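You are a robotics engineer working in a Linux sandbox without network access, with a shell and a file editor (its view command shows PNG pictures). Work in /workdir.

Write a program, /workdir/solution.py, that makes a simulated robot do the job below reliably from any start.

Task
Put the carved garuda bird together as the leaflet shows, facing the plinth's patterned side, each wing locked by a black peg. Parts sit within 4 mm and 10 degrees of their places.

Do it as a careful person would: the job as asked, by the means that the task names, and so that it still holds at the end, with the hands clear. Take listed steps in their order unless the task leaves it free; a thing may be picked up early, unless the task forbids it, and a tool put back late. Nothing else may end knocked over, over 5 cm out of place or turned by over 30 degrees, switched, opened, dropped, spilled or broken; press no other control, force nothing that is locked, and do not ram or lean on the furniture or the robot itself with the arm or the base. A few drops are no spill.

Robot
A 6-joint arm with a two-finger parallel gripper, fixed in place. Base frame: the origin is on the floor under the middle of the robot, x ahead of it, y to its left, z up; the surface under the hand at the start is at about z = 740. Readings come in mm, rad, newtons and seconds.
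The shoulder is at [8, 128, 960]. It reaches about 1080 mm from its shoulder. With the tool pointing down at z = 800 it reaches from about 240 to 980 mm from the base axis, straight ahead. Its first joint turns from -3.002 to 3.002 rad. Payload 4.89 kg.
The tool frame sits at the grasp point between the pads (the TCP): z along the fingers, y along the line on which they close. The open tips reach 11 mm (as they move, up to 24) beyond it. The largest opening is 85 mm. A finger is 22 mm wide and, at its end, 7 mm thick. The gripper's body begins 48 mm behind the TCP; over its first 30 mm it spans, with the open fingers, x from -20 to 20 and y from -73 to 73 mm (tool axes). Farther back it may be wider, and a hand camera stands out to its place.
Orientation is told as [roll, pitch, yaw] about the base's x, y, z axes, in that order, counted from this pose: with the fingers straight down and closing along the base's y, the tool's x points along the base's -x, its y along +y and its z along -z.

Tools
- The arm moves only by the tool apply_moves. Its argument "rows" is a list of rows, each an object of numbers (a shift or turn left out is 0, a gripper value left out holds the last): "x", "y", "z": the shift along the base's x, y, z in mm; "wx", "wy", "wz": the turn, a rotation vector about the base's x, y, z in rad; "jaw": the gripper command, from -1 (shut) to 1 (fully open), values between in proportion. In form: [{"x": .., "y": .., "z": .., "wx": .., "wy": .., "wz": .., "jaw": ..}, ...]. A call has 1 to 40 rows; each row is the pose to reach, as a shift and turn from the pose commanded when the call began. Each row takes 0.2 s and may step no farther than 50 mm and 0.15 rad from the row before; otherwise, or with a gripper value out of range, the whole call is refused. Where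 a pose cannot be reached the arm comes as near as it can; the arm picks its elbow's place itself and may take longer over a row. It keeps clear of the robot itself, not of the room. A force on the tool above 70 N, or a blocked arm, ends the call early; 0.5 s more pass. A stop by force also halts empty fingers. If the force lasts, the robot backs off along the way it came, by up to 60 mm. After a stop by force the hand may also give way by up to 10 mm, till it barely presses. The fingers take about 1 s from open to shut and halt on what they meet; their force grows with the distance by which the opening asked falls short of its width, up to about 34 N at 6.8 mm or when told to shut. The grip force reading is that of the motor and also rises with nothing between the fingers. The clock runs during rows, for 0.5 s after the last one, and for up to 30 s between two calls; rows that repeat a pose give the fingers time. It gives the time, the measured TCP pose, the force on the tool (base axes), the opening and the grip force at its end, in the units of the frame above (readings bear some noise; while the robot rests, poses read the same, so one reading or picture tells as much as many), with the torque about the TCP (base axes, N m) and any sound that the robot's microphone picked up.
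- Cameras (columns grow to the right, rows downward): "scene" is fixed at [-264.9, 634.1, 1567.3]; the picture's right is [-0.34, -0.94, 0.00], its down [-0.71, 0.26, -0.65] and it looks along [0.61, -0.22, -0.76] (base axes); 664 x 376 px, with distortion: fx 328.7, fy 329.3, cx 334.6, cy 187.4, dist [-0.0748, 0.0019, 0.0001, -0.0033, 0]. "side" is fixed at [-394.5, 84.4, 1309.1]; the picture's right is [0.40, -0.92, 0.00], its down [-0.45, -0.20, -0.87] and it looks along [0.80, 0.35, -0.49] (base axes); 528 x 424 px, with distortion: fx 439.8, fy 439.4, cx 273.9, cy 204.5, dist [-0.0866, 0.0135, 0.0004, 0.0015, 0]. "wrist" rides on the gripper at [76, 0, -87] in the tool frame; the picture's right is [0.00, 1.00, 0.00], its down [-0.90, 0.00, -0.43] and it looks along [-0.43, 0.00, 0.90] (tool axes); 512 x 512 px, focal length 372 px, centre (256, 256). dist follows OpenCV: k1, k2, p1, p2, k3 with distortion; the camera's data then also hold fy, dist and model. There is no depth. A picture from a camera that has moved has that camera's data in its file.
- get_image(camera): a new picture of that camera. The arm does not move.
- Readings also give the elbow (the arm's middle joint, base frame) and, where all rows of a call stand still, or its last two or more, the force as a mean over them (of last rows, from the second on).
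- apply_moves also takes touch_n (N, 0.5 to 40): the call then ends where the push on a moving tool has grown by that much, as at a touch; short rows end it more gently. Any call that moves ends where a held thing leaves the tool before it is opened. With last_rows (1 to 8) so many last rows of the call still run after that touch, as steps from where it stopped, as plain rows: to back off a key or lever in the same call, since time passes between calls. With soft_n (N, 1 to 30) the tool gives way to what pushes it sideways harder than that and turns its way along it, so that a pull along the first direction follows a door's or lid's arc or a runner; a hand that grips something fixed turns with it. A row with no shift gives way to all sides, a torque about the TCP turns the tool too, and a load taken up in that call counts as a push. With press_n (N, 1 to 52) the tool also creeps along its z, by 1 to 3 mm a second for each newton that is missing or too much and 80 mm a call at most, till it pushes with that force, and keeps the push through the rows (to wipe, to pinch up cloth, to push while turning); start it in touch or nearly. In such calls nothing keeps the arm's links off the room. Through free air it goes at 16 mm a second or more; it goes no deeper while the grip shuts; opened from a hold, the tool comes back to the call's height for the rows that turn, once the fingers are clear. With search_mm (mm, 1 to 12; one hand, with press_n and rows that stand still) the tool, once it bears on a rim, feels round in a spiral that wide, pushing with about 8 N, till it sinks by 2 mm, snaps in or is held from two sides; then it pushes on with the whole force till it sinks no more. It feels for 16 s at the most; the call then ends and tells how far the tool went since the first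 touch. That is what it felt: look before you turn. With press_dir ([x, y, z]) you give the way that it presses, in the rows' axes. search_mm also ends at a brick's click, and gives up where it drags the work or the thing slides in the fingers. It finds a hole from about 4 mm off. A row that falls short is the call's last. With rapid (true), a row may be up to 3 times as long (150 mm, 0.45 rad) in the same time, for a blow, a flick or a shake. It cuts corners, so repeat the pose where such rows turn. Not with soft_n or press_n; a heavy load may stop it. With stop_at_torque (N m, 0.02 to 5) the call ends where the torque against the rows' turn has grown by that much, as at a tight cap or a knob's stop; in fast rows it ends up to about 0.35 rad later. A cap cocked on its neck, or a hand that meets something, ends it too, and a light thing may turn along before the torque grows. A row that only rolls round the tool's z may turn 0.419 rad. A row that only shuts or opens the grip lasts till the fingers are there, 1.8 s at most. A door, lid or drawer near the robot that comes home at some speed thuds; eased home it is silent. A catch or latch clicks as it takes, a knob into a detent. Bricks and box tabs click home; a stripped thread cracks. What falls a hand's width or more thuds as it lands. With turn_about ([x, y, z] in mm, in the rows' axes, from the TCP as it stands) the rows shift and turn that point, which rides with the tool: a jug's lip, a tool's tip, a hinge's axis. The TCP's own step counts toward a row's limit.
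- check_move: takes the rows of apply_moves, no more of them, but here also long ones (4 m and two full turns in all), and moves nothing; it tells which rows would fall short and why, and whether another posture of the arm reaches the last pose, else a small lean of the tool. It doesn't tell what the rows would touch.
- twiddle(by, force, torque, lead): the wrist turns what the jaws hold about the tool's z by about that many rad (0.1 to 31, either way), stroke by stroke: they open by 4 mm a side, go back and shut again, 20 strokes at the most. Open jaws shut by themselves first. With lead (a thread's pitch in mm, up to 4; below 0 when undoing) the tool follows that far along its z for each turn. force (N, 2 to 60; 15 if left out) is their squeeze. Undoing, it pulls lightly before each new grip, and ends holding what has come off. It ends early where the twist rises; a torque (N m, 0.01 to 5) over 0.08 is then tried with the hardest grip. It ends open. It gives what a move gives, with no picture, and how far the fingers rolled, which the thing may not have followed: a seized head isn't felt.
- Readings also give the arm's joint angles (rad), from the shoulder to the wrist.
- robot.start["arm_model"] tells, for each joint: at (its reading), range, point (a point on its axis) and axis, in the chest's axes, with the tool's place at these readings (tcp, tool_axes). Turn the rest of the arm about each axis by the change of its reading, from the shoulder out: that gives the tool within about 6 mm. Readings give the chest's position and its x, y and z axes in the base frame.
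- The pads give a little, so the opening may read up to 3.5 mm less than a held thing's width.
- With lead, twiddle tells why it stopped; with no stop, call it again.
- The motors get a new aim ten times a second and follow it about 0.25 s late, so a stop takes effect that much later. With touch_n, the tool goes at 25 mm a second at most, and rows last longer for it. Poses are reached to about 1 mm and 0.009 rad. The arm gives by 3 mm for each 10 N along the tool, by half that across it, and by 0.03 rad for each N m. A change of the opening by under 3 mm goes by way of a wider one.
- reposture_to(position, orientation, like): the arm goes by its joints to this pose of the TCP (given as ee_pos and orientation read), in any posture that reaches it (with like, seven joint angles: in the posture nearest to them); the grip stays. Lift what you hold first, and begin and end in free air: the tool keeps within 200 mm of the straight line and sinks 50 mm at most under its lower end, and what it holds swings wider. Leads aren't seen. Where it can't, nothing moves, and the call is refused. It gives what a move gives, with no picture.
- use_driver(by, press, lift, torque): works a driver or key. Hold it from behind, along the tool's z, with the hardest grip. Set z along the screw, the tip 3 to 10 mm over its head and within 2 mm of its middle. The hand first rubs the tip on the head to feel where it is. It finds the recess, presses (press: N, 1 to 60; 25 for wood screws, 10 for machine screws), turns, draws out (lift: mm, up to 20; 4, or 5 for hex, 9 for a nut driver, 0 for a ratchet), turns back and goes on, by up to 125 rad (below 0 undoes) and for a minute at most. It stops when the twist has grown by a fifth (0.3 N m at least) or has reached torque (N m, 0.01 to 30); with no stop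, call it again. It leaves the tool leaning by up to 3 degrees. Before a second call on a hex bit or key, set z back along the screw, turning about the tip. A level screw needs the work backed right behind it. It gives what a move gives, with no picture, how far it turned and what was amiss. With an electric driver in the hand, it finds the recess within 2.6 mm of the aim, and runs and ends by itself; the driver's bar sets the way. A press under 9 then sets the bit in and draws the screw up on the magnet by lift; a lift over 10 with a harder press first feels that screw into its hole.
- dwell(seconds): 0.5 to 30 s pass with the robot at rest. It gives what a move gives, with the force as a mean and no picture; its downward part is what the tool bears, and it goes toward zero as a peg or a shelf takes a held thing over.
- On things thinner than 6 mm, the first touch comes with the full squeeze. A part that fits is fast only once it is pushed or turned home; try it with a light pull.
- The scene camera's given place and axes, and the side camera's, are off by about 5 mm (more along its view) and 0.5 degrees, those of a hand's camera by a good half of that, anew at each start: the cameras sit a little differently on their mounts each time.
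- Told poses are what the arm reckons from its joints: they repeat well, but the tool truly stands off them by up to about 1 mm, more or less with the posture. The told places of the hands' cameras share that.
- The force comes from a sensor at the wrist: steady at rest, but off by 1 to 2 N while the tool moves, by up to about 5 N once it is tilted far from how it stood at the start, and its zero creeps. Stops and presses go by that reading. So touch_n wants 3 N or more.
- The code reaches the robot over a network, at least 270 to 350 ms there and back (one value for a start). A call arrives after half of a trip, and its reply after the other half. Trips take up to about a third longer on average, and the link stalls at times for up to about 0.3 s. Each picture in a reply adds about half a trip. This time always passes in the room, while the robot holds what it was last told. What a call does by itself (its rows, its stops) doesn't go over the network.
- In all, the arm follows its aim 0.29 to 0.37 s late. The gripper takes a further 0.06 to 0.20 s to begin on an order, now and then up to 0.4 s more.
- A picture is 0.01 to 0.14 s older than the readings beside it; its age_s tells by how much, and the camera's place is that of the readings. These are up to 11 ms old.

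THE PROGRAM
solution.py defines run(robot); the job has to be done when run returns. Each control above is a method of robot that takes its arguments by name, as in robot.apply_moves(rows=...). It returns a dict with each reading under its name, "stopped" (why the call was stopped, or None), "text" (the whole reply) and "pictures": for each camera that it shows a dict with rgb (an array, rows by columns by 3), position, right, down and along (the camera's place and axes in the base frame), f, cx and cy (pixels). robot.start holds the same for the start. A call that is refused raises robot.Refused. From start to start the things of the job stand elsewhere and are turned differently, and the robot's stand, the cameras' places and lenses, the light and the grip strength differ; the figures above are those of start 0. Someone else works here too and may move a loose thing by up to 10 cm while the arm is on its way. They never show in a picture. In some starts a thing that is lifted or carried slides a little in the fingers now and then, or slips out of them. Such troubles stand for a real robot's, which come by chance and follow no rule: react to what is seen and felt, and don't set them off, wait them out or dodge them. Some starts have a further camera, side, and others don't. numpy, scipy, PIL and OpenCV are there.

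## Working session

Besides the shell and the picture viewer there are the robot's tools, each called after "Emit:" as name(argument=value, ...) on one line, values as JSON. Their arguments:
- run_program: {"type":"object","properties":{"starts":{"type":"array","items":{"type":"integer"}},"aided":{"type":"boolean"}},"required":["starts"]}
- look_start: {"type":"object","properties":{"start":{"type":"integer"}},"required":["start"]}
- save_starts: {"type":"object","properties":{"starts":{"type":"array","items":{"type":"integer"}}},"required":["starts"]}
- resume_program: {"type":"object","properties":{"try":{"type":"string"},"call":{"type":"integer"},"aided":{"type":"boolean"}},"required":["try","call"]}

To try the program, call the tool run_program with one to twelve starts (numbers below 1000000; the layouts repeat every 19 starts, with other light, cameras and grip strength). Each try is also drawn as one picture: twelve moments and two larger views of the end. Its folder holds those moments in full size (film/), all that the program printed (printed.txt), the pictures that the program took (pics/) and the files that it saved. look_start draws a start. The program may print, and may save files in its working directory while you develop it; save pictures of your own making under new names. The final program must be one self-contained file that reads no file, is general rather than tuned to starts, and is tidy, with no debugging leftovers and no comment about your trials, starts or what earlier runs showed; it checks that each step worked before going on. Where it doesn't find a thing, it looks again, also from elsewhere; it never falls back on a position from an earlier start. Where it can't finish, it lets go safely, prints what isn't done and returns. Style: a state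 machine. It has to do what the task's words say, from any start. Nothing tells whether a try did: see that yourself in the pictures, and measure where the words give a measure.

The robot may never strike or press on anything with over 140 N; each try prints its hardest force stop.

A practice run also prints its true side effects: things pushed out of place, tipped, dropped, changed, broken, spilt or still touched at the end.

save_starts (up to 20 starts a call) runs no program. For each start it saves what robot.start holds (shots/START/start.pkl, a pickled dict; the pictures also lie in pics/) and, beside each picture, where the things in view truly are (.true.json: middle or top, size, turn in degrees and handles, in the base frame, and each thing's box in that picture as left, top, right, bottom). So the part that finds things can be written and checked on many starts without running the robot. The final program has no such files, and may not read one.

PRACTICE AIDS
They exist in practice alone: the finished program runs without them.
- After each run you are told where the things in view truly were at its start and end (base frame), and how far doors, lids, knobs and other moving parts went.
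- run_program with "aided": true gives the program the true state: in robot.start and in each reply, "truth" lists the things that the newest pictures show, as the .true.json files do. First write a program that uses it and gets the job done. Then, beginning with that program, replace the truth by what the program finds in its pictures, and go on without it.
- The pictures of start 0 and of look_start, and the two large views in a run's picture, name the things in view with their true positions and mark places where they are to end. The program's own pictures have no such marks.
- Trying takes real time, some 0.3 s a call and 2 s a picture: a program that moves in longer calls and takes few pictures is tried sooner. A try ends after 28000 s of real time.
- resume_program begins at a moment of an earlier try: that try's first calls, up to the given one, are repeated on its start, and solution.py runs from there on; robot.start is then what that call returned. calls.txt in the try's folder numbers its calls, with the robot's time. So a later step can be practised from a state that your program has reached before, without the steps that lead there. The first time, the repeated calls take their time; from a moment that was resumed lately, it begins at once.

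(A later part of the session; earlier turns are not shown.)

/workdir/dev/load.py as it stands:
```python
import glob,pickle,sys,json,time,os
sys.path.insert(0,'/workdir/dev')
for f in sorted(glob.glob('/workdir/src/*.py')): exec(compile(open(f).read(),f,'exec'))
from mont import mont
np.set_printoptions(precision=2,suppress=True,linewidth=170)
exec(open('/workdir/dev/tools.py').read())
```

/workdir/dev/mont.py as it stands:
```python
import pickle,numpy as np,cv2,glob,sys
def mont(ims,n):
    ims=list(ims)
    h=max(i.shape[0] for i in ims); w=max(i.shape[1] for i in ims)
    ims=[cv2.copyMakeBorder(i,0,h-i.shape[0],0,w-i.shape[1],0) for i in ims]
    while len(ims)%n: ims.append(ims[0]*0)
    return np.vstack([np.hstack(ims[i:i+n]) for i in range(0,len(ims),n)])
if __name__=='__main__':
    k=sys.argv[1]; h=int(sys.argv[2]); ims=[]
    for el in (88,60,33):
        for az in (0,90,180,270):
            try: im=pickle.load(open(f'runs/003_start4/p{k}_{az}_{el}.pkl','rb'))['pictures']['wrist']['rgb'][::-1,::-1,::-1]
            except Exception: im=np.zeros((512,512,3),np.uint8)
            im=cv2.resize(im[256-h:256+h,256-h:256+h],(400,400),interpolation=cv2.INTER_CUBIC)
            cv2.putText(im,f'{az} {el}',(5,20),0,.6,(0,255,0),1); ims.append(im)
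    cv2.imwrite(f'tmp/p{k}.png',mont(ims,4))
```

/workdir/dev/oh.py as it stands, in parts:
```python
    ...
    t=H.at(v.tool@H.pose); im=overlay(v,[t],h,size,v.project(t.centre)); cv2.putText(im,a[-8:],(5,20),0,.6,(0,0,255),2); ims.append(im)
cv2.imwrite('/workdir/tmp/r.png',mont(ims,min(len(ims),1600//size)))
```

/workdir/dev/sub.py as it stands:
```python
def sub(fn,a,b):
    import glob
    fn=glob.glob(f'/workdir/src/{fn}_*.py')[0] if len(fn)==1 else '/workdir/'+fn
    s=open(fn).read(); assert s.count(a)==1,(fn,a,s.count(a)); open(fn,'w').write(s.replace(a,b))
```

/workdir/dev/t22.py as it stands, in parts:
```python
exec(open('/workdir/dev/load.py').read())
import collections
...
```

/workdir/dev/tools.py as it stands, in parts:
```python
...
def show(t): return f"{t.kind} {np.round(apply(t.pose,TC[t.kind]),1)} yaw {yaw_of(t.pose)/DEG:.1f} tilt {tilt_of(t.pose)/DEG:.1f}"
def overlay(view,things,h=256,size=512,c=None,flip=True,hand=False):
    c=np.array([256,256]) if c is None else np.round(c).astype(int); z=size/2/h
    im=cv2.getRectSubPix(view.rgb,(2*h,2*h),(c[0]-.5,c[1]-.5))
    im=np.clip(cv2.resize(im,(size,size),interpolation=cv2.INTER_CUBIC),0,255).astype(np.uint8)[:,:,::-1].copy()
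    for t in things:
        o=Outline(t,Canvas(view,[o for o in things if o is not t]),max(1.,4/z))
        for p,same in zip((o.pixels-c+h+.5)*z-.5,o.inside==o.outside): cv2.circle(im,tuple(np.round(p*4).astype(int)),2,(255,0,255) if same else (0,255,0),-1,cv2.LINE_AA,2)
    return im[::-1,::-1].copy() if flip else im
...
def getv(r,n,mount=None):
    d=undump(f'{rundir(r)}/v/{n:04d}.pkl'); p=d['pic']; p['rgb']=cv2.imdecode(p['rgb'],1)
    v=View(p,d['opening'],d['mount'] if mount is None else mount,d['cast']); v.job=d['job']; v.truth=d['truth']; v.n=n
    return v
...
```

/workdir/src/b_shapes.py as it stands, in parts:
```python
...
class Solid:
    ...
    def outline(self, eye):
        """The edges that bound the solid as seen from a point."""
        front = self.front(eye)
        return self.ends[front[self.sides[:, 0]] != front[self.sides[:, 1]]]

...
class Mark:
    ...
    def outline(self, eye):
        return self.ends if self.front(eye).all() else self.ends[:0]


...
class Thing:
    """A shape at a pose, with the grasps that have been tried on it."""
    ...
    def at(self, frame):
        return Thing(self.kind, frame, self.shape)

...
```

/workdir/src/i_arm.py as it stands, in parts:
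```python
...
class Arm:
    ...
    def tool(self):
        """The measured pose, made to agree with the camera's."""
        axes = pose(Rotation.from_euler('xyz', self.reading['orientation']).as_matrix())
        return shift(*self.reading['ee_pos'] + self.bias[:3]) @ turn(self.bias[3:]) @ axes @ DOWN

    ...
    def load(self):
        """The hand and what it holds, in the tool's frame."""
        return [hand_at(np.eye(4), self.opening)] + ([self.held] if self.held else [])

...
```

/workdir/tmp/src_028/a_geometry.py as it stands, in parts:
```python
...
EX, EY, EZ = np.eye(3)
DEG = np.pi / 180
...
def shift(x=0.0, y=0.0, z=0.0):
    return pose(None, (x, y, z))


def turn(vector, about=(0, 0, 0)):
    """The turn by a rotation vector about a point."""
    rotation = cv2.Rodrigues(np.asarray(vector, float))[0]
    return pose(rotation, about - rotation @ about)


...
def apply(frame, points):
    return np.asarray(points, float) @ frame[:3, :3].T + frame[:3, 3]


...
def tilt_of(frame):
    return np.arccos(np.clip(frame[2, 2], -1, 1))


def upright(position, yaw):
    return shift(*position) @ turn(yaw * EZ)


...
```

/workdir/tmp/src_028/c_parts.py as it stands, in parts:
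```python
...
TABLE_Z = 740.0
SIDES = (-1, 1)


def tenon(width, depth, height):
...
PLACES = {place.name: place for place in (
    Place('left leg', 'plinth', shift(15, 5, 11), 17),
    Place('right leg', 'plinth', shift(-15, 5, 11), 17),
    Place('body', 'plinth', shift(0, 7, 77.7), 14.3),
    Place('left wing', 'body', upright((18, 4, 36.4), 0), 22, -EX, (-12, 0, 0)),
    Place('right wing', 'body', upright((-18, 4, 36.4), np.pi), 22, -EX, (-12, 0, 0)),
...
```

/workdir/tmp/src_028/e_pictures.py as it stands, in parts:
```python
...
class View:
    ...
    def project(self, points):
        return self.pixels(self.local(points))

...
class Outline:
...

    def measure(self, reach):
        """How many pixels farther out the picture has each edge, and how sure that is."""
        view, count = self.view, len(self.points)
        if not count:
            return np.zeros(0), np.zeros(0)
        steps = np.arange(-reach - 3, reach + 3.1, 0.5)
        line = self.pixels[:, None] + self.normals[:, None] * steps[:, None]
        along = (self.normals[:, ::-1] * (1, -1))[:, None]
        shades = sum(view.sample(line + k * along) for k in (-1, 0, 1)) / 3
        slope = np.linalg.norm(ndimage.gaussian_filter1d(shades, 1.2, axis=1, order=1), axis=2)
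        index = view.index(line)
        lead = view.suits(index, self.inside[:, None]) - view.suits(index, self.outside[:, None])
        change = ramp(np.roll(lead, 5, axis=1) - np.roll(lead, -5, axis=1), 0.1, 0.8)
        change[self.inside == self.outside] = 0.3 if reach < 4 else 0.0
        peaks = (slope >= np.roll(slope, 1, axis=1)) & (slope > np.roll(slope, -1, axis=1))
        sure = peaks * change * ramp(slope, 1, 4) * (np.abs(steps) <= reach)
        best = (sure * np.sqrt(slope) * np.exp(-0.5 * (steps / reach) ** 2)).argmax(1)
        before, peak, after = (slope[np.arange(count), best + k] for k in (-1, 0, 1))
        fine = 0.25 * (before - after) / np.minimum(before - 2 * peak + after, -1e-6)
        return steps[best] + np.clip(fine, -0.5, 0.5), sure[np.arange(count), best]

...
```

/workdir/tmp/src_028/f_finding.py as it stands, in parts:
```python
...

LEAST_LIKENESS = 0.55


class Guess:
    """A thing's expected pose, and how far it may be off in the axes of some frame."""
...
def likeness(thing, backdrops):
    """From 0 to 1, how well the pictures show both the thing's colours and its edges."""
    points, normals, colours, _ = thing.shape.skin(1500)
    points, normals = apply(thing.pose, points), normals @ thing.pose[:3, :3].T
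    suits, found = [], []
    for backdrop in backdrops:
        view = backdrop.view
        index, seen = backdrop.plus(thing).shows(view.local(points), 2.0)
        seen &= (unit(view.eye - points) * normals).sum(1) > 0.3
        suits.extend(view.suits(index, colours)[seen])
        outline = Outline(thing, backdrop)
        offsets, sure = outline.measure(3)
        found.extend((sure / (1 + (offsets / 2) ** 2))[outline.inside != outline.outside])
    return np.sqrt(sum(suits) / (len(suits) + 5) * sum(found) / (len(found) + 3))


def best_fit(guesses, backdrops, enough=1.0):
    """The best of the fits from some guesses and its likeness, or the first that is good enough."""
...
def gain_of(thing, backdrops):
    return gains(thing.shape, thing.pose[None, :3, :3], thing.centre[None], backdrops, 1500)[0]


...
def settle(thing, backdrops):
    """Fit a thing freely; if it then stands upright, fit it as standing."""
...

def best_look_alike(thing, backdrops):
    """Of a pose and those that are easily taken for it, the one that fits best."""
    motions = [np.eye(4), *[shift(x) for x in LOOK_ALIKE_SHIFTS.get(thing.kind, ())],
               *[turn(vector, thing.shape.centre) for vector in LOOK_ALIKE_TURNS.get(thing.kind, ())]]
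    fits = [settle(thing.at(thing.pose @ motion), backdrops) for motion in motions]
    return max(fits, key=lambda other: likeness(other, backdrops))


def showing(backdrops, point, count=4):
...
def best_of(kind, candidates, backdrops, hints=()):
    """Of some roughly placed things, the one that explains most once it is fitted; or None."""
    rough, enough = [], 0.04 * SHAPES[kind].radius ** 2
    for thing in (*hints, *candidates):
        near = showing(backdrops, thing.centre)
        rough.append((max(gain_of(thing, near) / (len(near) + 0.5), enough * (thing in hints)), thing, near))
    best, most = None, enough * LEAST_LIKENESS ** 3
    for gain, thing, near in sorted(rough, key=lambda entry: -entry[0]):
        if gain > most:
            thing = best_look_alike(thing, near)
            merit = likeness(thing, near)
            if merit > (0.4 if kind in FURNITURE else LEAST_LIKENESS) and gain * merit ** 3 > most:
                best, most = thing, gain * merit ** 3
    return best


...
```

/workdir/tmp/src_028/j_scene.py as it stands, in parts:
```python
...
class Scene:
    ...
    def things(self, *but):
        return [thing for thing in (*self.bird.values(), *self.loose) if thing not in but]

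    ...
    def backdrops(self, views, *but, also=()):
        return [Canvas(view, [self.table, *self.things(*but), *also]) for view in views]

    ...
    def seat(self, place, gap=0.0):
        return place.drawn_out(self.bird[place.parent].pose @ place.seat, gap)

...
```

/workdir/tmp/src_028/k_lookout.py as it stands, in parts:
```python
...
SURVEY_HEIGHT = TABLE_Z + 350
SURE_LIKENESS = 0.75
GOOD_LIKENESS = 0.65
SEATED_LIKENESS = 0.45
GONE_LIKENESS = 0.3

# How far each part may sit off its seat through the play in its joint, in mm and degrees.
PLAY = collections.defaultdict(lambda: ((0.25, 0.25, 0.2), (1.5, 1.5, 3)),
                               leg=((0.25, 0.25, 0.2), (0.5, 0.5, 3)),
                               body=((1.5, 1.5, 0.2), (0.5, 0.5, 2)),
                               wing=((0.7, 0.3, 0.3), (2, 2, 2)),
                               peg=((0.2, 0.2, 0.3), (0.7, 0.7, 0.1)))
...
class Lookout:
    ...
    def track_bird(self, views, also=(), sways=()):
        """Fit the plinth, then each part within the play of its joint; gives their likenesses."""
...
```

```bash
cd /workdir && python3 - <<'E'
exec(open('/workdir/dev/sub.py').read())
sub('f','''        rough.append((max(gain_of(thing, near) / (len(near) + 0.5), enough * (thing in hints)), thing, near))
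''','''        if near:
            gain = gain_of(thing, near) / (len(near) + 0.5)
            rough.append((max(gain, enough * (thing in hints)), thing, near))
''')
E
W=165 dev/lg 031_start48 279 350 "^==|SEATED|^[A-Z_]+:|sight|held|move|lean|Error|locate" | cut -c1-165| head -110
```

```text
 SEATED right peg like 0.85 gap 0.56 beside 0.02 ang 0.7 peg [619.9 -23.6 865.8] yaw -49.8 tilt 0.6 | err [-0.1 0.4 -0.2] tyaw -34 ttilt 1
== CHOOSE peg #279 clock 549.9 cpu 88 real 563
== LOCATE peg #279 clock 549.9 cpu 88 real 563
 #281 move 12 [-298.7 94. -162.8] j9.0 tNone -> [361.5, 81.0, 801.6] F[0.3, -0.2, 0.5] w85.2 
 #284 move 11 [-21.3 -6.4 4.1] j9.0 tNone -> [340.9, 74.4, 805.9] F[0.7, 0.0, -0.3] w85.2 
 #287 move 11 [ 3.1 -2. -0.1] j9.0 tNone -> [343.8, 73.1, 805.8] F[-0.2, 0.7, -0.2] w85.2 
 like 0.88 [locate] peg [343.3 78. 746.3] yaw 167.5 tilt 90.1 | err [-0.7 0. 0.3] tyaw 29 ttilt 90
 like 0.88 [locate] peg [343.3 78. 746.3] yaw 82.8 tilt 90.2 | err [-0.7 0. 0.3] tyaw 29 ttilt 90
== APPROACH peg #288 clock 563.0 cpu 89 real 571
 left peg w12 open 36/28 lift 25 cost 3.3 short 9.0 tcp [ 11.41 -13.05 52.13] z [-0.33 0.38 -0.87] y [-0.75 -0.66 0. ] lean 60/30
 #290 move 1 [0. 0. 0.] j-0.2 tNone -> [343.8, 73.1, 805.8] F[-0.1, 0.8, -0.2] w36.4 
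 #291 move 10 [ 32.6 -54.4 -19.7] j9.0 tNone -> [376.7, 17.9, 785.5] F[-2.0, 0.1, -0.3] w36.4 
== PICK peg #291 clock 570.8 cpu 91 real 577
 #293 move 12 [-19.1 34.7 -22.3] j9.0 t6 -> [357.1, 53.4, 763.4] F[-2.1, -0.6, -0.6] w36.4 
 #294 move 1 [0. 0. 0.] j-1.0 tNone -> [357.2, 53.3, 763.4] F[-1.9, -0.7, -0.9] w12.3 
== CARRY peg #295 clock 576.1 cpu 91 real 582
 #296 move 6 [ 0. 0. 25.] j9.0 tNone -> [357.4, 53.0, 788.5] F[-1.7, -0.6, -1.4] w12.3 
 #298 move 18 [271.1 -95.6 161.6] j9.0 tNone -> [628.3, -42.7, 950.1] F[1.0, -0.1, -0.3] w12.3 
== INSERT peg #298 clock 584.0 cpu 91 real 586
 held 0.79 0.3s peg [643. -50.9 921.9] yaw -160.0 tilt 0.2 | err [-0. 0.1 -0.1] tyaw 60 ttilt 0
 sight 0.6s out 24.9 gap 56.9 tipoff [-0.05 0.39 56.93] ang 0.2 inhand [ 0. 0. -0.] [-0. -0. 0.]
 #300 move 5 [ -0.4 0. -18.9] j9.0 t10 -> [627.7, -42.6, 931.3] F[0.7, -0.4, -0.3] w12.3 
 held 0.75 0.1s peg [642.2 -50.5 903. ] yaw -159.6 tilt 0.3 | err [-0.8 0.5 0. ] tyaw 61 ttilt 0
 sight 0.5s out 6.1 gap 38.1 tipoff [-0.33 -0.35 38.07] ang 0.3 inhand [ 0. 0. -0.] [-0. -0. 0.]
 #302 move 15 [ -0.1 -0.2 -30.9] j9.0 t5 -> [628.1, -43.0, 900.7] F[1.1, -0.5, -0.6] w12.3 
 held 0.61 0.1s peg [645.8 -52.7 873.3] yaw -159.9 tilt 12.2 | err [ 2.8 -1.7 0.3] tyaw 60 ttilt 0
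 sight 0.6s out -23.3 gap 8.7 tipoff [-5.45 6.98 8.7 ] ang 12.3 inhand [-0.46 0. -0.2 ] [ 0. -12.2 0. ]
 #304 move 8 [ 0. -0. 31.] j9.0 t10 -> [627.9, -43.1, 931.0] F[0.3, -0.2, -0.4] w12.3 
 held 0.73 0.1s peg [645.4 -52.9 903.3] yaw -159.9 tilt 11.0 | err [ 2.4 -1.9 0.3] tyaw 60 ttilt 0
 sight 0.5s out 6.7 gap 38.7 tipoff [-4.99 6.26 38.75] ang 11.1 inhand [-0.5 0. -0.05] [ 0. -11. -0.]
 #306 move 16 [ 2. -1. -27.9] j9.0 t5 -> [630.2, -43.8, 928.1] F[0.4, -0.3, 0.2] w12.3 row 7: TOUCH
 held 0.73 0.2s peg [642.4 -50.7 896.9] yaw -159.9 tilt 0.2 | err [ 2.4 -1.7 -0.1] tyaw 60 ttilt 12
 sight 0.5s out -0.1 gap 31.9 tipoff [-0.18 -0.24 31.87] ang 0.2 inhand [-0.5 0. -0.05] [ 0. -11. -0.]
 #308 move 2 [-0.3 -0.1 6. ] j9.0 t10 -> [630.1, -43.7, 934.0] F[0.4, 0.7, -0.8] w12.3 
 held 0.73 0.1s peg [642.6 -50.7 903.1] yaw -159.9 tilt 0.1 | err [ 2.6 -1.7 0.1] tyaw 60 ttilt 12
 sight 0.5s out 5.8 gap 37.8 tipoff [-0.17 -0.24 37.81] ang 0.1 inhand [-0.5 0. -0.05] [ -0. -11. -0.]
 #310 move 15 [ 1. -0.8 -30.9] j9.0 t5 -> [630.7, -45.0, 927.9] F[0.4, 0.4, 0.0] w12.3 row 6: TOUCH
 held 0.71 0.1s peg [643.3 -52. 896.9] yaw -159.9 tilt 0.2 | err [ 3.3 -2. -0.1] tyaw 60 ttilt 13
 sight 0.6s out -0.2 gap 31.8 tipoff [-0.57 1.32 31.76] ang 0.2 inhand [-0.5 0. -0.05] [ -0. -11. -0.]
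 #312 move 2 [0.4 0.4 6.3] j9.0 t10 -> [631.0, -43.9, 934.3] F[0.5, 0.6, -1.0] w12.3 
 held 0.72 0.2s peg [643.8 -51.2 903.3] yaw -159.9 tilt 0.1 | err [ 2.8 -2.2 0.3] tyaw 60 ttilt 13
 sight 0.6s out 6.2 gap 38.2 tipoff [-1.08 0.31 38.15] ang 0.2 inhand [-0.5 0. -0.05] [ -0. -11. -0.]
 #314 move 15 [ -2.2 0.9 -31. ] j9.0 t5 -> [629.2, -43.6, 927.6] F[0.3, 0.5, -0.1] w12.3 row 6: TOUCH
 held 0.69 0.1s peg [641.6 -50.5 896.7] yaw -159.9 tilt 0.9 | err [ 2.6 -1.5 -0.3] tyaw 60 ttilt 14
 sight 0.5s out -0.4 gap 31.6 tipoff [ 0.45 -0.87 31.56] ang 0.9 inhand [-0.72 0. -0.07] [ -0. -10. -0.]
 #316 move 2 [-0.3 0.3 6.6] j9.0 t10 -> [628.6, -43.1, 934.3] F[0.0, 0.5, -0.5] w12.3 
 held 0.69 0.1s peg [640.6 -50.2 903.2] yaw -159.9 tilt 1.3 | err [ 2.6 -1.2 -0.8] tyaw 60 ttilt 14
 sight 0.6s out 6.1 gap 38.1 tipoff [ 1.66 -1.37 38.13] ang 1.3 inhand [-0.72 0. -0.07] [ -0. -10. -0.]
 #318 move 15 [ 3.2 -1.9 -31.3] j9.0 t5 -> [631.2, -45.1, 927.3] F[-0.1, 0.1, -0.4] w12.3 row 6: TOUCH
 held 0.69 0.2s peg [644.3 -52.2 896.8] yaw -159.9 tilt 0.4 | err [ 3.3 -2.2 -0.2] tyaw 60 ttilt 15
 sight 0.6s out -0.5 gap 31.5 tipoff [-0.77 1.96 31.5 ] ang 0.4 inhand [-0.76 0. -0.17] [ -0. -10. -0.]
 #320 move 2 [0.6 0.1 6.6] j9.0 t10 -> [632.7, -44.5, 934.1] F[0.1, 0.1, -0.2] w12.3 
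 held 0.72 0.1s peg [645.6 -51.5 903.5] yaw -159.9 tilt 0.8 | err [ 3.6 -1.5 -0.5] tyaw 60 ttilt 15
 sight 0.6s out 6.3 gap 38.3 tipoff [-2.75 1.55 38.29] ang 0.7 inhand [-0.82 0. -0.03] [-0. -9.2 -0. ]
 #322 move 16 [ -5.6 2.6 -31.4] j9.0 t5 -> [627.3, -42.3, 926.6] F[0.4, 0.7, -0.3] w12.3 row 7: TOUCH
 held 0.64 0.1s peg [640.2 -49.9 896.7] yaw -159.9 tilt 0.4 | err [ 4.2 -1.9 -0.3] tyaw 60 ttilt 17
 sight 0.5s out -0.8 gap 31.2 tipoff [ 1.3 -1.62 31.18] ang 0.5 inhand [-0.85 0. -0.13] [-0. -9.6 -0. ]
 #324 move 2 [-0.6 0.2 7. ] j9.0 t10 -> [625.9, -42.2, 934.0] F[0.4, 0.1, -0.8] w12.3 
 held 0.66 0.1s peg [639.3 -49.5 903.8] yaw -159.9 tilt 1.2 | err [ 4.3 -2.5 -0.2] tyaw 60 ttilt 17
 sight 0.6s out 6.7 gap 38.7 tipoff [ 2.31 -1.63 38.68] ang 1.2 inhand [-0.79 0. -0.27] [ -0. -10.4 -0. ]
 #326 move 16 [ 3.9 -0.4 -31.1] j9.0 t5 -> [629.7, -42.5, 926.0] F[-0.1, -0.5, -0.1] w12.3 row 7: TOUCH
 held 0.65 0.1s peg [644.3 -50.7 896.4] yaw -159.9 tilt 9.1 | err [ 6.3 -3.7 0.4] tyaw 60 ttilt 22
 sight 0.6s out -0.5 gap 31.5 tipoff [-4.75 2.95 31.51] ang 9.1 inhand [-0.85 0. -0.99] [ 0. -19.6 -0. ]
 #328 move 2 [0.5 0.1 7.7] j9.0 t10 -> [630.7, -42.6, 933.5] F[0.1, 0.5, -0.8] w12.3 
 held 0.65 0.1s peg [645.4 -50.8 903.9] yaw -159.8 tilt 9.3 | err [ 6.4 -3.8 -0.1] tyaw 60 ttilt 22
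 sight 0.6s out 7.1 gap 39.1 tipoff [-5.29 4.04 39.08] ang 9.3 inhand [-0.85 0. -0.99] [ 0. -19.6 -0. ]
 #330 move 16 [ 0.8 -3.6 -29.4] j9.0 t5 -> [631.4, -46.6, 905.6] F[0.7, 0.0, 1.9] w12.3 
 held 0.21 0.1s peg [642.6 -52.9 873.5] yaw -159.8 tilt 4.4 | err [11.6 -6.9 -9.5] tyaw 61 ttilt 73
 sight 0.5s out -23.6 gap 8.4 tipoff [-2.77 4.95 8.36] ang 4.3 inhand [-0.77 0. -1.05] [ 0. -24. -0.]
== PRESS peg #331 clock 633.3 cpu 101 real 653
== RELEASE peg #331 clock 633.3 cpu 101 real 653
 #332 move 1 [0. 0. 0.] j-0.3 tNone -> [631.3, -46.4, 904.2] F[0.0, 0.2, -0.5] w27.9 
 #333 move 9 [-7. 4.1 44.3] j9.0 tNone -> [623.9, -42.2, 949.0] F[0.2, 0.4, -0.9] w27.9 
== CHECK peg #333 clock 638.5 cpu 101 real 656
 #335 move 9 [-37.7 -24.3 8. ] j9.0 tNone -> [587.0, -66.3, 957.1] F[0.0, 0.2, -0.9] w27.9 
 #336 move 1 [0. 0. 0.] j1.0 tNone -> [587.1, -66.1, 957.2] F[-0.1, 0.6, -1.2] w85.2 
 #339 move 11 [ 43.7 -28.5 7.5] j9.0 tNone -> [630.2, -94.8, 964.7] F[-1.0, 0.6, -0.5] w85.2 
 SEATED left peg like 0.54 gap -0.53 beside 0.08 ang 2.8 peg [640.7 -51.6 864.7] yaw -50.5 tilt 2.8 | err [ 11.7 -4.6 -14.3] tyaw 63 ttilt 83
== CHOOSE peg #340 clock 647.6 cpu 102 real 664
== LOCATE tail #340 clock 647.6 cpu 102 real 664
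 #342 move 8 [ 85.9 -204.9 -81.6] j9.0 tNone -> [715.9, -299.4, 882.7] F[-1.3, 0.3, -0.4] w85.2 
 #345 move 15 [30.9 27.5 12.2] j9.0 tNone -> [747.0, -272.0, 894.9] F[-0.1, 0.0, -0.5] w85.2 
 #348 move 18 [-54.1 12.9 -12.1] j9.0 tNone -> [693.8, -259.3, 883.3] F[0.0, 0.3, -0.5] w85.2 
 like 0.81 [locate] tail [ 739.7 -258.5 807. ] yaw 134.1 tilt 0.0 | err [-0.3 0.5 0. ] tyaw -46 ttilt 0
 like 0.81 [locate] tail [ 739.7 -258.5 807. ] yaw 134.1 tilt 0.0 | err [-0.3 0.5 0. ] tyaw -46 ttilt 0
 like 0.81 [locate] tail [ 739.7 -258.5 807. ] yaw -45.8 tilt 0.0 | err [-0.3 0.5 0. ] tyaw -46 ttilt 0
== APPROACH tail #349 clock 662.5 cpu 103 real 672
 tail w7 open 31/23 lift 25 cost 0.4 short 0 tcp [-5.32 0. 71.21] z [ 0.5 0. -0.87] y [0. 1. 0.] lean 30/30
```

```bash
cd /workdir && cat > dev/o2.py <<'E'
exec(open('/workdir/dev/load.py').read())
# o2.py run size half n... : raw crops round the held part (top) and the belief before the picture (bottom)
r=sys.argv[1]; size=int(sys.argv[2]); h=int(sys.argv[3]); A=[];B=[]
for n in map(int,sys.argv[4:]):
    v=getv(r,n); j=v.job; H=j.arm.held
    t=H.at(v.tool@H.pose) if H else j.part; c=v.project(t.centre)
    a=overlay(v,[],h,size,c); cv2.putText(a,str(n),(5,20),0,.6,(0,0,255),2); A.append(a); B.append(overlay(v,[t]+j.scene.things(t),h,size,c))
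cv2.imwrite('/workdir/tmp/r.png',mont(A+B,len(A)))
E
python3 dev/o2.py 031_start48 260 55 295 301 303 305 337 340
```

```text
(no output)
```

View /workdir/tmp/r.png

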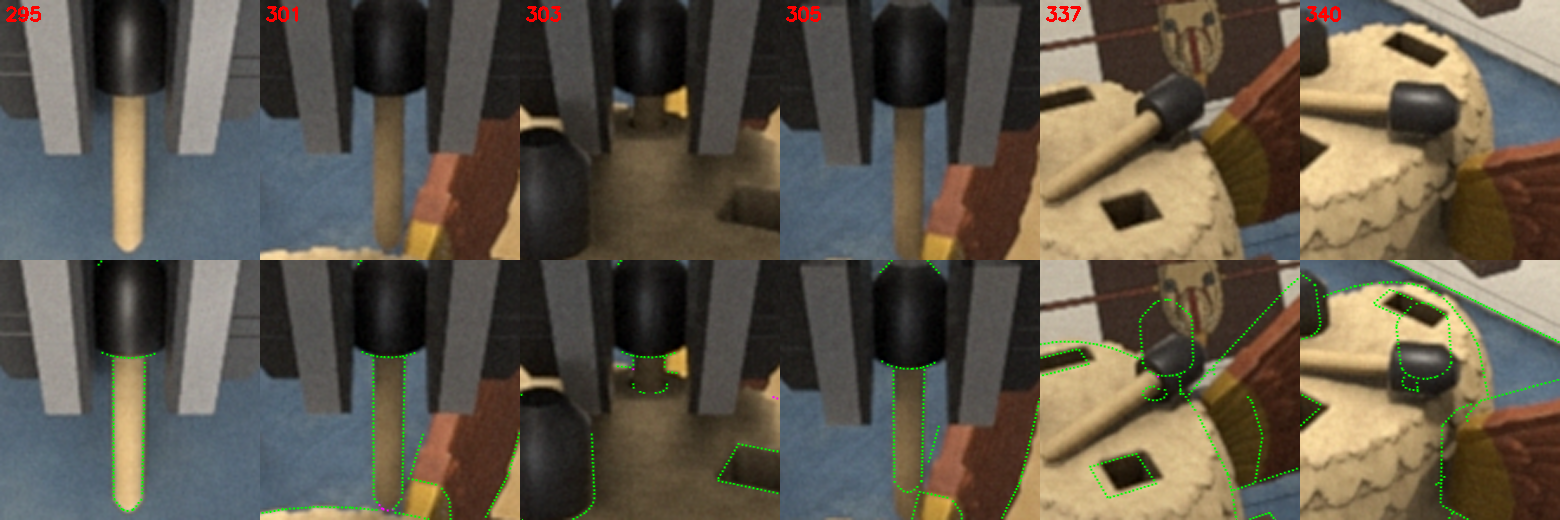

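```bash
cd /workdir && cat > dev/st1.py <<'E'
import re,glob,collections,sys,numpy as np
D=collections.defaultdict(list)
for f in sorted(glob.glob('/workdir/runs/*/log.txt')):
    st=None
    for l in open(f):
        if l.startswith('== '): st=l.split()[1]; n=l.split()[3]
        m=re.match(r'\s+SEATED (?:left |right )?(\w+) like (\S+) gap (\S+).*err \[(.*?)\] tyaw \S+ ttilt (\S+)',l)
        if m:
            e=np.linalg.norm(np.array(m[4].split(),float)); D[m[1],st,e<3.5].append((float(m[2]),f[14:-8],n))
for k in sorted(D):
    v=sorted(D[k]); x=[a[0] for a in v]
    print(k,len(v),'low',x[:6] if k[2] else '', 'med',x[len(x)//2],'high',[] if k[2] else v[-3:])
E
python3 dev/st1.py | cut -c1-220; ls dev; head -3 dev/t1[0-9].py | cut -c1-160 | grep -v exec | grep -v '^$'
```

```text
('body', 'CHECK', np.False_) 10 low  med 0.11 high [(0.12, '031_start46', '#136'), (0.13, '031_start44', '#136'), (0.16, '028_start14', '#132')]
('body', 'CHECK', np.True_) 23 low [0.79, 0.81, 0.81, 0.82, 0.83, 0.84] med 0.86 high []
('body', 'SEARCH', np.False_) 23 low  med 0.06 high [(0.14, '028_start11', '#236'), (0.14, '028_start11', '#315'), (0.17, '028_start13', '#137')]
('crest', 'CHECK', np.False_) 8 low  med 0.14 high [(0.14, '028_start3', '#535'), (0.16, '031_start41', '#496'), (0.16, '031_start43', '#553')]
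('crest', 'CHECK', np.True_) 15 low [0.75, 0.76, 0.76, 0.77, 0.77, 0.78] med 0.79 high []
('crest', 'SEARCH', np.False_) 15 low  med 0.11 high [(0.17, '031_start41', '#560'), (0.2, '031_start40', '#580'), (0.22, '031_start40', '#571')]
('head', 'CHECK', np.False_) 6 low  med 0.17 high [(0.17, '028_start1', '#549'), (0.18, '031_start43', '#457'), (0.22, '031_start38', '#397')]
('head', 'CHECK', np.True_) 17 low [0.79, 0.8, 0.81, 0.82, 0.82, 0.83] med 0.84 high []
('head', 'SEARCH', np.False_) 21 low  med 0.09 high [(0.16, '031_start43', '#464'), (0.2, '028_start8', '#415'), (0.25, '031_start38', '#404')]
('leg', 'CHECK', np.False_) 2 low  med 0.09 high [(0.06, '031_start39', '#70'), (0.09, '031_start49', '#104')]
('leg', 'CHECK', np.True_) 48 low [0.79, 0.79, 0.8, 0.81, 0.81, 0.81] med 0.84 high []
('leg', 'SEARCH', np.False_) 11 low  med 0.07 high [(0.08, '031_start39', '#77'), (0.09, '031_start49', '#111'), (0.11, '028_start6', '#69')]
('neck', 'CHECK', np.False_) 3 low  med 0.26 high [(0.23, '031_start46', '#436'), (0.26, '028_start6', '#468'), (0.28, '028_start3', '#403')]
('neck', 'CHECK', np.True_) 18 low [0.76, 0.81, 0.82, 0.82, 0.83, 0.83] med 0.85 high []
('neck', 'SEARCH', np.False_) 5 low  med 0.23 high [(0.23, '028_start3', '#409'), (0.27, '031_start46', '#443'), (0.28, '028_start6', '#474')]
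('peg', 'CHECK', np.False_) 5 low  med 0.21 high [(0.21, '028_start10', '#351'), (0.34, '031_start49', '#414'), (0.54, '031_start48', '#333')]
('peg', 'CHECK', np.True_) 37 low [0.64, 0.66, 0.68, 0.72, 0.73, 0.73] med 0.84 high []
('peg', 'SEARCH', np.False_) 12 low  med 0.16 high [(0.2, '028_start13', '#369'), (0.22, '028_start3', '#258'), (0.33, '031_start49', '#421')]
('tail', 'CHECK', np.False_) 2 low  med 0.05 high [(0.05, '028_start10', '#470'), (0.05, '028_start13', '#451')]
('tail', 'CHECK', np.True_) 18 low [0.79, 0.8, 0.8, 0.8, 0.81, 0.83] med 0.84 high []
('tail', 'SEARCH', np.False_) 2 low  med 0.08 high [(0.08, '028_start10', '#476'), (0.08, '028_start13', '#457')]
('wing', 'CHECK', np.False_) 9 low  med 0.07 high [(0.09, '028_start14', '#224'), (0.09, '028_start16', '#329'), (0.12, '028_start6', '#257')]
('wing', 'CHECK', np.True_) 42 low [0.8, 0.8, 0.8, 0.81, 0.81, 0.83] med 0.84 high []
('wing', 'SEARCH', np.False_) 24 low  med 0.07 high [(0.12, '028_start16', '#335'), (0.12, '028_start6', '#263'), (0.14, '028_start1', '#192')]
base0.py
base1.py
build.sh
cal0.py
cal1.py
e1.py
e2.py
exp6.py
exp7.py
exp8.py
lg
load.py
load0.py
mk16.py
mont.py
names.py
o2.py
oh.py
ov.py
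oz.py
pfit.py
pshapes.py
sm
st1.py
sub.py
t1.py
t10.py
t11.py
t12.py
t13.py
t14.py
t15.py
t16.py
t17.py
t18.py
t19.py
t2.py
t20.py
t21.py
t22.py
t3.py
t4.py
t5.py
t6.py
t7.py
t8.py
t9.py
tools.py
trace.py
vis0.py
==> dev/t10.py <==
j=gets(11,527); part=j.part; sc=j.scene; sp=sc.space(part); print(show(part))
G=grasps_of(part); print(len(G),collections.Counter(g.width for g in G))
==> dev/t11.py <==
def true_scene(s,upto):
    sc=Scene(shift(400,350)); seen={}
==> dev/t12.py <==
def parts(thing,backdrops):
    points, normals, colours, _ = thing.shape.skin(1500)
==> dev/t13.py <==
__name__='x'
j=gets(20,543); t=j.part; V=[getv(20,n) for n in (496,499,502,537,540,543)]
==> dev/t14.py <==
import re
cv2.setNumThreads(1)
==> dev/t15.py <==
r=sys.argv[1]; ims=[]
for kind in sys.argv[2:]:
==> dev/t16.py <==
cv2.setNumThreads(1)
P=dict(blur=.8,norm=3.,floor=.02,wm=1.,dil=0,pa=.02,pp=.01,side=.3,wc=0.,top=900); kinds=[]
==> dev/t17.py <==
cv2.setNumThreads(1); KD=float(os.environ.get('KD',0))
C=pickle.load(open('/workdir/tmp/c16.pkl','rb')); R=collections.defaultdict(list); t0=time.time(); E1=[];E2=[]; M=collections.defaultdict(list); kinds=sys.argv[
==> dev/t18.py <==
# top view of the believed scene + plan statistics: t18.py run n [run n ...]
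def topview(j,size=520,half=330,c=None):
==> dev/t19.py <==
import re
# truth of the held part at grip and first sight
```

```bash
cd /workdir && W=140 dev/lg 031_start48 333 999 "^== (CHECK|FINISH)|track_bird.*peg \[64|SEATED left peg" | grep -A2 "^==" | cut -c1-120; cat dev/mk16.py dev/t17.py | cut -c1-260
```

```text
== CHECK peg #333 clock 638.5 cpu 101 real 656
 best 0.21 [track_bird 1] peg [641.7 -51. 873.6] yaw -50.5 tilt 0.2 | err [12.7 -4. -5.4] tyaw 63 ttilt 83
 SEATED left peg like 0.54 gap -0.53 beside 0.08 ang 2.8 peg [640.7 -51.6 864.7] yaw -50.5 tilt 2.8 | err [ 11.7 -4.6 -1
--
== CHECK tail #366 clock 694.9 cpu 106 real 697
 best 0.58 [track_bird 1] peg [641.2 -51.5 865.1] yaw -50.4 tilt 0.9 | err [ 12.2 -5.5 -13.9] tyaw 63 ttilt 83
 best 0.46 [track_bird 1] peg [641.9 -51.2 865.1] yaw -49.9 tilt 0.6 | err [ 12.9 -5.2 -13.9] tyaw 63 ttilt 83
--
== CHECK neck #399 clock 760.6 cpu 114 real 749
 best 0.62 [track_bird 1] peg [641.9 -51.1 865.2] yaw -50.5 tilt 0.2 | err [ 11.9 -7.1 -13.8] tyaw 62 ttilt 83
 best 0.00 [track_bird 1] peg [642. -51.2 865.2] yaw -50.4 tilt 0.0 | err [ 12. -7.2 -13.8] tyaw 62 ttilt 83
--
== CHECK head #432 clock 819.3 cpu 121 real 793
 best 0.00 [track_bird 1] peg [642.3 -51.1 865.2] yaw -50.1 tilt 0.0 | err [ 12.3 -7.1 -13.8] tyaw 62 ttilt 83
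 best 0.40 [track_bird 1] peg [641.6 -51. 865.2] yaw -50.0 tilt 0.1 | err [ 11.6 -7. -13.8] tyaw 62 ttilt 83
--
== CHECK crest #465 clock 879.4 cpu 127 real 840
 best 0.57 [track_bird 1] peg [642. -51.1 865.2] yaw -50.5 tilt 0.2 | err [ 12. -8.1 -13.8] tyaw 62 ttilt 83
== FINISH crest #472 clock 887.5 cpu 129 real 848
 best 0.56 [track_bird 1] peg [641.7 -50.9 865.2] yaw -50.3 tilt 0.3 | err [ 11.7 -7.9 -13.8] tyaw 62 ttilt 83
exec(open('/workdir/dev/load.py').read())
import re
C=[]
for r in ['022_start4']+[a for a in sys.argv[1:] if os.path.isdir(rundir(a)+'/d')]:
  for f in sorted(glob.glob(rundir(r)+'/d/*.pkl')):
    S=pickle.load(open(f,'rb'))
    for s in S: C.append(dict(r=r,kind=s['kind'],n0=S[0]['n0'],n1=s['n1'],held0=S[0]['held'],point=s['point'],true=s['held'],tag=f"s{s['s']:.0f}a{s['a']:.0f}"))
for r in [f'021_start{k}' for k in range(2,8)]+[a for a in sys.argv[1:] if not os.path.isdir(rundir(a)+'/d')]:
    L=re.findall(r'== (\w+) (\w+) #(\d+)',open(rundir(r)+'/log.txt').read()); vn=vnums(r)
    for a,b,c in zip(L,L[1:],L[2:]):
        if (a[0],b[0])==('PICK','CARRY') and c[0] in('INSERT',):
            j=gets(r,int(b[2])); ns=[n for n in vn if n>int(c[2])][:2]
            for n in ns: C.append(dict(r=r,kind=b[1],n0=int(b[2]),n1=n,held0=j.arm.held.pose,point=j.plan.grasp.point,true=None,tag='real'))
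pickle.dump(C,open('/workdir/tmp/c16.pkl','wb')); print(len(C))
exec(open('/workdir/dev/load.py').read())
cv2.setNumThreads(1); KD=float(os.environ.get('KD',0))
C=pickle.load(open('/workdir/tmp/c16.pkl','rb')); R=collections.defaultdict(list); t0=time.time(); E1=[];E2=[]; M=collections.defaultdict(list); kinds=sys.argv[1:]
for c in C:
    if kinds and c['kind'] not in kinds: continue
    v0,v1=getv(c['r'],c['n0']),getv(c['r'],c['n1']); kind=c['kind']; place=[p for p in PLACES.values() if p.kind==kind][0]
    sc=v0.job.scene; t0_=Thing(kind,v0.tool@c['held0']); part=min([t for t in sc.things() if t.kind==kind]+[None],key=lambda t:20 if t is None else length(t.centre-t0_.centre))
    H=HeldPart(t0_,c['point'],sc.backdrops([v0],part)[0]); m=H.track(sc.backdrops([v1],part)[0]); M[kind].append(m); held=H.pose
    h=np.r_[apply(held,c['point'])-H.pinch,turn_between(c['held0'],held)/DEG].round(1)
    t=Thing(kind,v1.tool@held); cc=apply(t.pose,TC[kind]); T=[x for x in v1.truth if NAMES.get(x['name'])==kind]; T=min(T,key=lambda x:length(cc-x['centre'])) if T else dict(centre=cc,tilt=-1,yaw=0)
    dy=(yaw_of(t.pose)/DEG-T['yaw']+45)%90-45 if kind!='peg' and T['tilt']<5 else 0
    if c['true'] is not None:
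        e=apply(inverse(c['true'])@held,place.tip)-place.tip; e-=place.way*(e@place.way); E1.append((length(e),length(turn_between(c['true'],held))/DEG))
        if length(e)>1.5 or abs(dy)>4: R['syn'].append(f"{kind} {c['tag']}>{h} e{length(e):.1f} dyaw{dy:.0f}")
    else:
        E2.append((abs(tilt_of(t.pose)/DEG-T['tilt']),length(cc-T['centre'])))
        if max(E2[-1])>2.4 or abs(dy)>4: R['real'].append(f"{kind} {c['r']}#{c['n1']} {h} T{T['tilt']} e{E2[-1][1]:.1f} dyaw{dy:.0f}")
for k,v in R.items(): print(k,'\n   '.join(v))
print(np.mean(E1,0),np.mean(E2,0),{k:round(float(min(v)),2) for k,v in M.items()},time.time()-t0)
```

```bash
cd /workdir && python3 - <<'E'
exec(open('/workdir/dev/sub.py').read())
sub('e','''        change[self.inside == self.outside] = 0.3 if reach < 4 else 0.0
''','''        change[self.inside == self.outside] = plain if reach < 4 else 0.0
''')
sub('e','''    def measure(self, reach):
        """How many pixels farther out the picture has each edge, and how sure that is."""
''','''    def measure(self, reach, plain=0.3):
        """How many pixels farther out the picture has each edge, and how sure that is.

        An edge with the same colour on both sides is at most as sure as `plain`.
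        """
''')
sub('f','''        offsets, sure = outline.measure(3)
        found.extend((sure / (1 + (offsets / 2) ** 2))[outline.inside != outline.outside])
''','''        offsets, sure = outline.measure(3, plain=1.0)
        telling = (outline.inside != outline.outside) | (thing.kind == 'peg')
        found.extend((sure / (1 + (offsets / 2) ** 2))[telling])
''')
sub('f','''    fits = [settle(thing.at(thing.pose @ motion), backdrops) for motion in motions]
''','''    fits = [settle(thing.at(thing.pose @ motion), backdrops) for motion in motions]
    if thing.kind == 'peg' and likeness(fits[0], backdrops) < SURE_LIKENESS:
        fits += [settle(peg, backdrops) for peg in lying_pegs(fits[0])]
''')
sub('f','''def best_look_alike(''','''def lying_pegs(peg):
    """A peg laid every way round its head: on wood, only its head stands out by colour."""
    head = apply(peg.pose, PEG_HEAD)
    return [peg.at(upright(head, yaw * DEG) @ turn(90 * DEG * EX) @ shift(*-PEG_HEAD))
            for yaw in range(0, 360, 10)]


def best_look_alike(''')
sub('f','''LEAST_LIKENESS = 0.55
''','''SURE_LIKENESS = 0.75
GOOD_LIKENESS = 0.65
LEAST_LIKENESS = 0.55
SEATED_LIKENESS = 0.45
GONE_LIKENESS = 0.3
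''')
sub('k','''SURE_LIKENESS = 0.75
GOOD_LIKENESS = 0.65
SEATED_LIKENESS = 0.45
GONE_LIKENESS = 0.3
''','')
sub('c','''SIDES = (-1, 1)
''','''SIDES = (-1, 1)
PEG_HEAD = 38.5 * EZ
''')
E
cat > dev/t23.py <<'E'
exec(open('/workdir/dev/load.py').read())
import re
cv2.setNumThreads(1)
for f in sorted(glob.glob('runs/*/log.txt'))[::-1]:
    r=f.split('/')[1]; looks=[]; st=None
    for l in open(f):
        if l.startswith('== '): st=l.split()[1]
        m=re.match(r'\s+#(\d+) look',l)
        if m: looks.append(int(m[1]))
        m=re.match(r'\s+SEATED (\w+ peg) like (\S+) .*err \[(.*?)\]',l)
        if m and st=='CHECK' and .3<float(m[2])<.8:
            V=[getv(r,n) for n in looks[-2:]]; j=V[-1].job; j.lookout.track_bird(V); place=PLACES[m[1]]; sc=j.scene
            mm,degrees=PLAY['peg']; B=sc.backdrops(V,sc.bird.get(place.name)); t=time.time()
            seated,merit=best_fit([Guess(Thing('peg',s),mm+3*np.abs(place.way),np.multiply(degrees,2),s) for s in [sc.seat(place,g) for g in range(0,32,4)]],B)
            L=[settle(p,B) for p in lying_pegs(seated)]; M=[likeness(p,B) if tilt_of(p.pose)>.6 else 0 for p in L]
            print(r,looks[-1],'old',m[2],'err',m[3],f'seated {merit:.2f} lying',np.sort(M)[::-1][:4],show(L[np.argmax(M)]),round(time.time()-t,1))
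E
python3 dev/t23.py
```

```text
031_start49 421 old 0.34 err -23.8  26.9  24.7 seated 0.39 lying [0.41 0.4  0.38 0.34] peg [478.  364.  898.3] yaw -46.4 tilt 93.3 0.6
031_start48 340 old 0.54 err  11.7  -4.6 -14.3 seated 0.54 lying [0.79 0.78 0.74 0.72] peg [627.6 -46.8 879.9] yaw 60.6 tilt 84.3 0.5
031_start46 382 old 0.76 err -0.6  0.   0.7 seated 0.76 lying [0.68 0.63 0.62 0.6 ] peg [418.9 386.7 877.2] yaw -153.8 tilt 71.9 0.5
031_start43 312 old 0.75 err -0.8 -1.   0.8 seated 0.75 lying [0.64 0.64 0.63 0.63] peg [396.4 504.8 879.2] yaw -34.9 tilt 80.9 0.6
031_start42 334 old 0.68 err  1.  -0.1  1.  seated 0.68 lying [0.63 0.61 0.59 0.57] peg [349.4 517.3 873. ] yaw 156.0 tilt 54.6 0.5
031_start42 392 old 0.72 err  0.6 -0.5  0.8 seated 0.72 lying [0.62 0.61 0.61 0.61] peg [384.2 535.8 879.2] yaw 25.1 tilt 82.3 0.5
031_start41 369 old 0.76 err -0.9  1.1  0.6 seated 0.76 lying [0.72 0.65 0.63 0.61] peg [603.4 459.5 871.2] yaw 178.6 tilt 48.9 0.6
031_start39 353 old 0.73 err -0.3  0.9  0.7 seated 0.73 lying [0.69 0.6  0.6  0.6 ] peg [533.  442.  871.2] yaw 178.7 tilt 48.0 0.6
028_start8 326 old 0.74 err -0.2  0.4 -0.7 seated 0.74 lying [0.68 0.64 0.64 0.63] peg [442.6 416.2 876.5] yaw 29.7 tilt 71.8 0.6
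028_start10 397 old 0.73 err -0.3 -0.4  0.9 seated 0.73 lying [0.65 0.64 0.62 0.62] peg [608.1 -37.1 881.7] yaw 139.4 tilt 86.2 0.5
028_start10 451 old 0.79 err -0.7 -0.8  0.8 seated 0.79 lying [0.67 0.66 0.64 0.63] peg [636.  -62.3 871.5] yaw 135.3 tilt 50.9 0.5
028_start1 322 old 0.64 err 0.2 0.9 0.9 seated 0.64 lying [0.55 0.54 0.53 0.53] peg [494.  442.6 878.3] yaw 174.4 tilt 73.4 0.5
028_start1 446 old 0.66 err 0.3 0.8 0.7 seated 0.66 lying [0.58 0.58 0.56 0.54] peg [524.3 440.6 878.3] yaw 152.9 tilt 74.0 0.6
```

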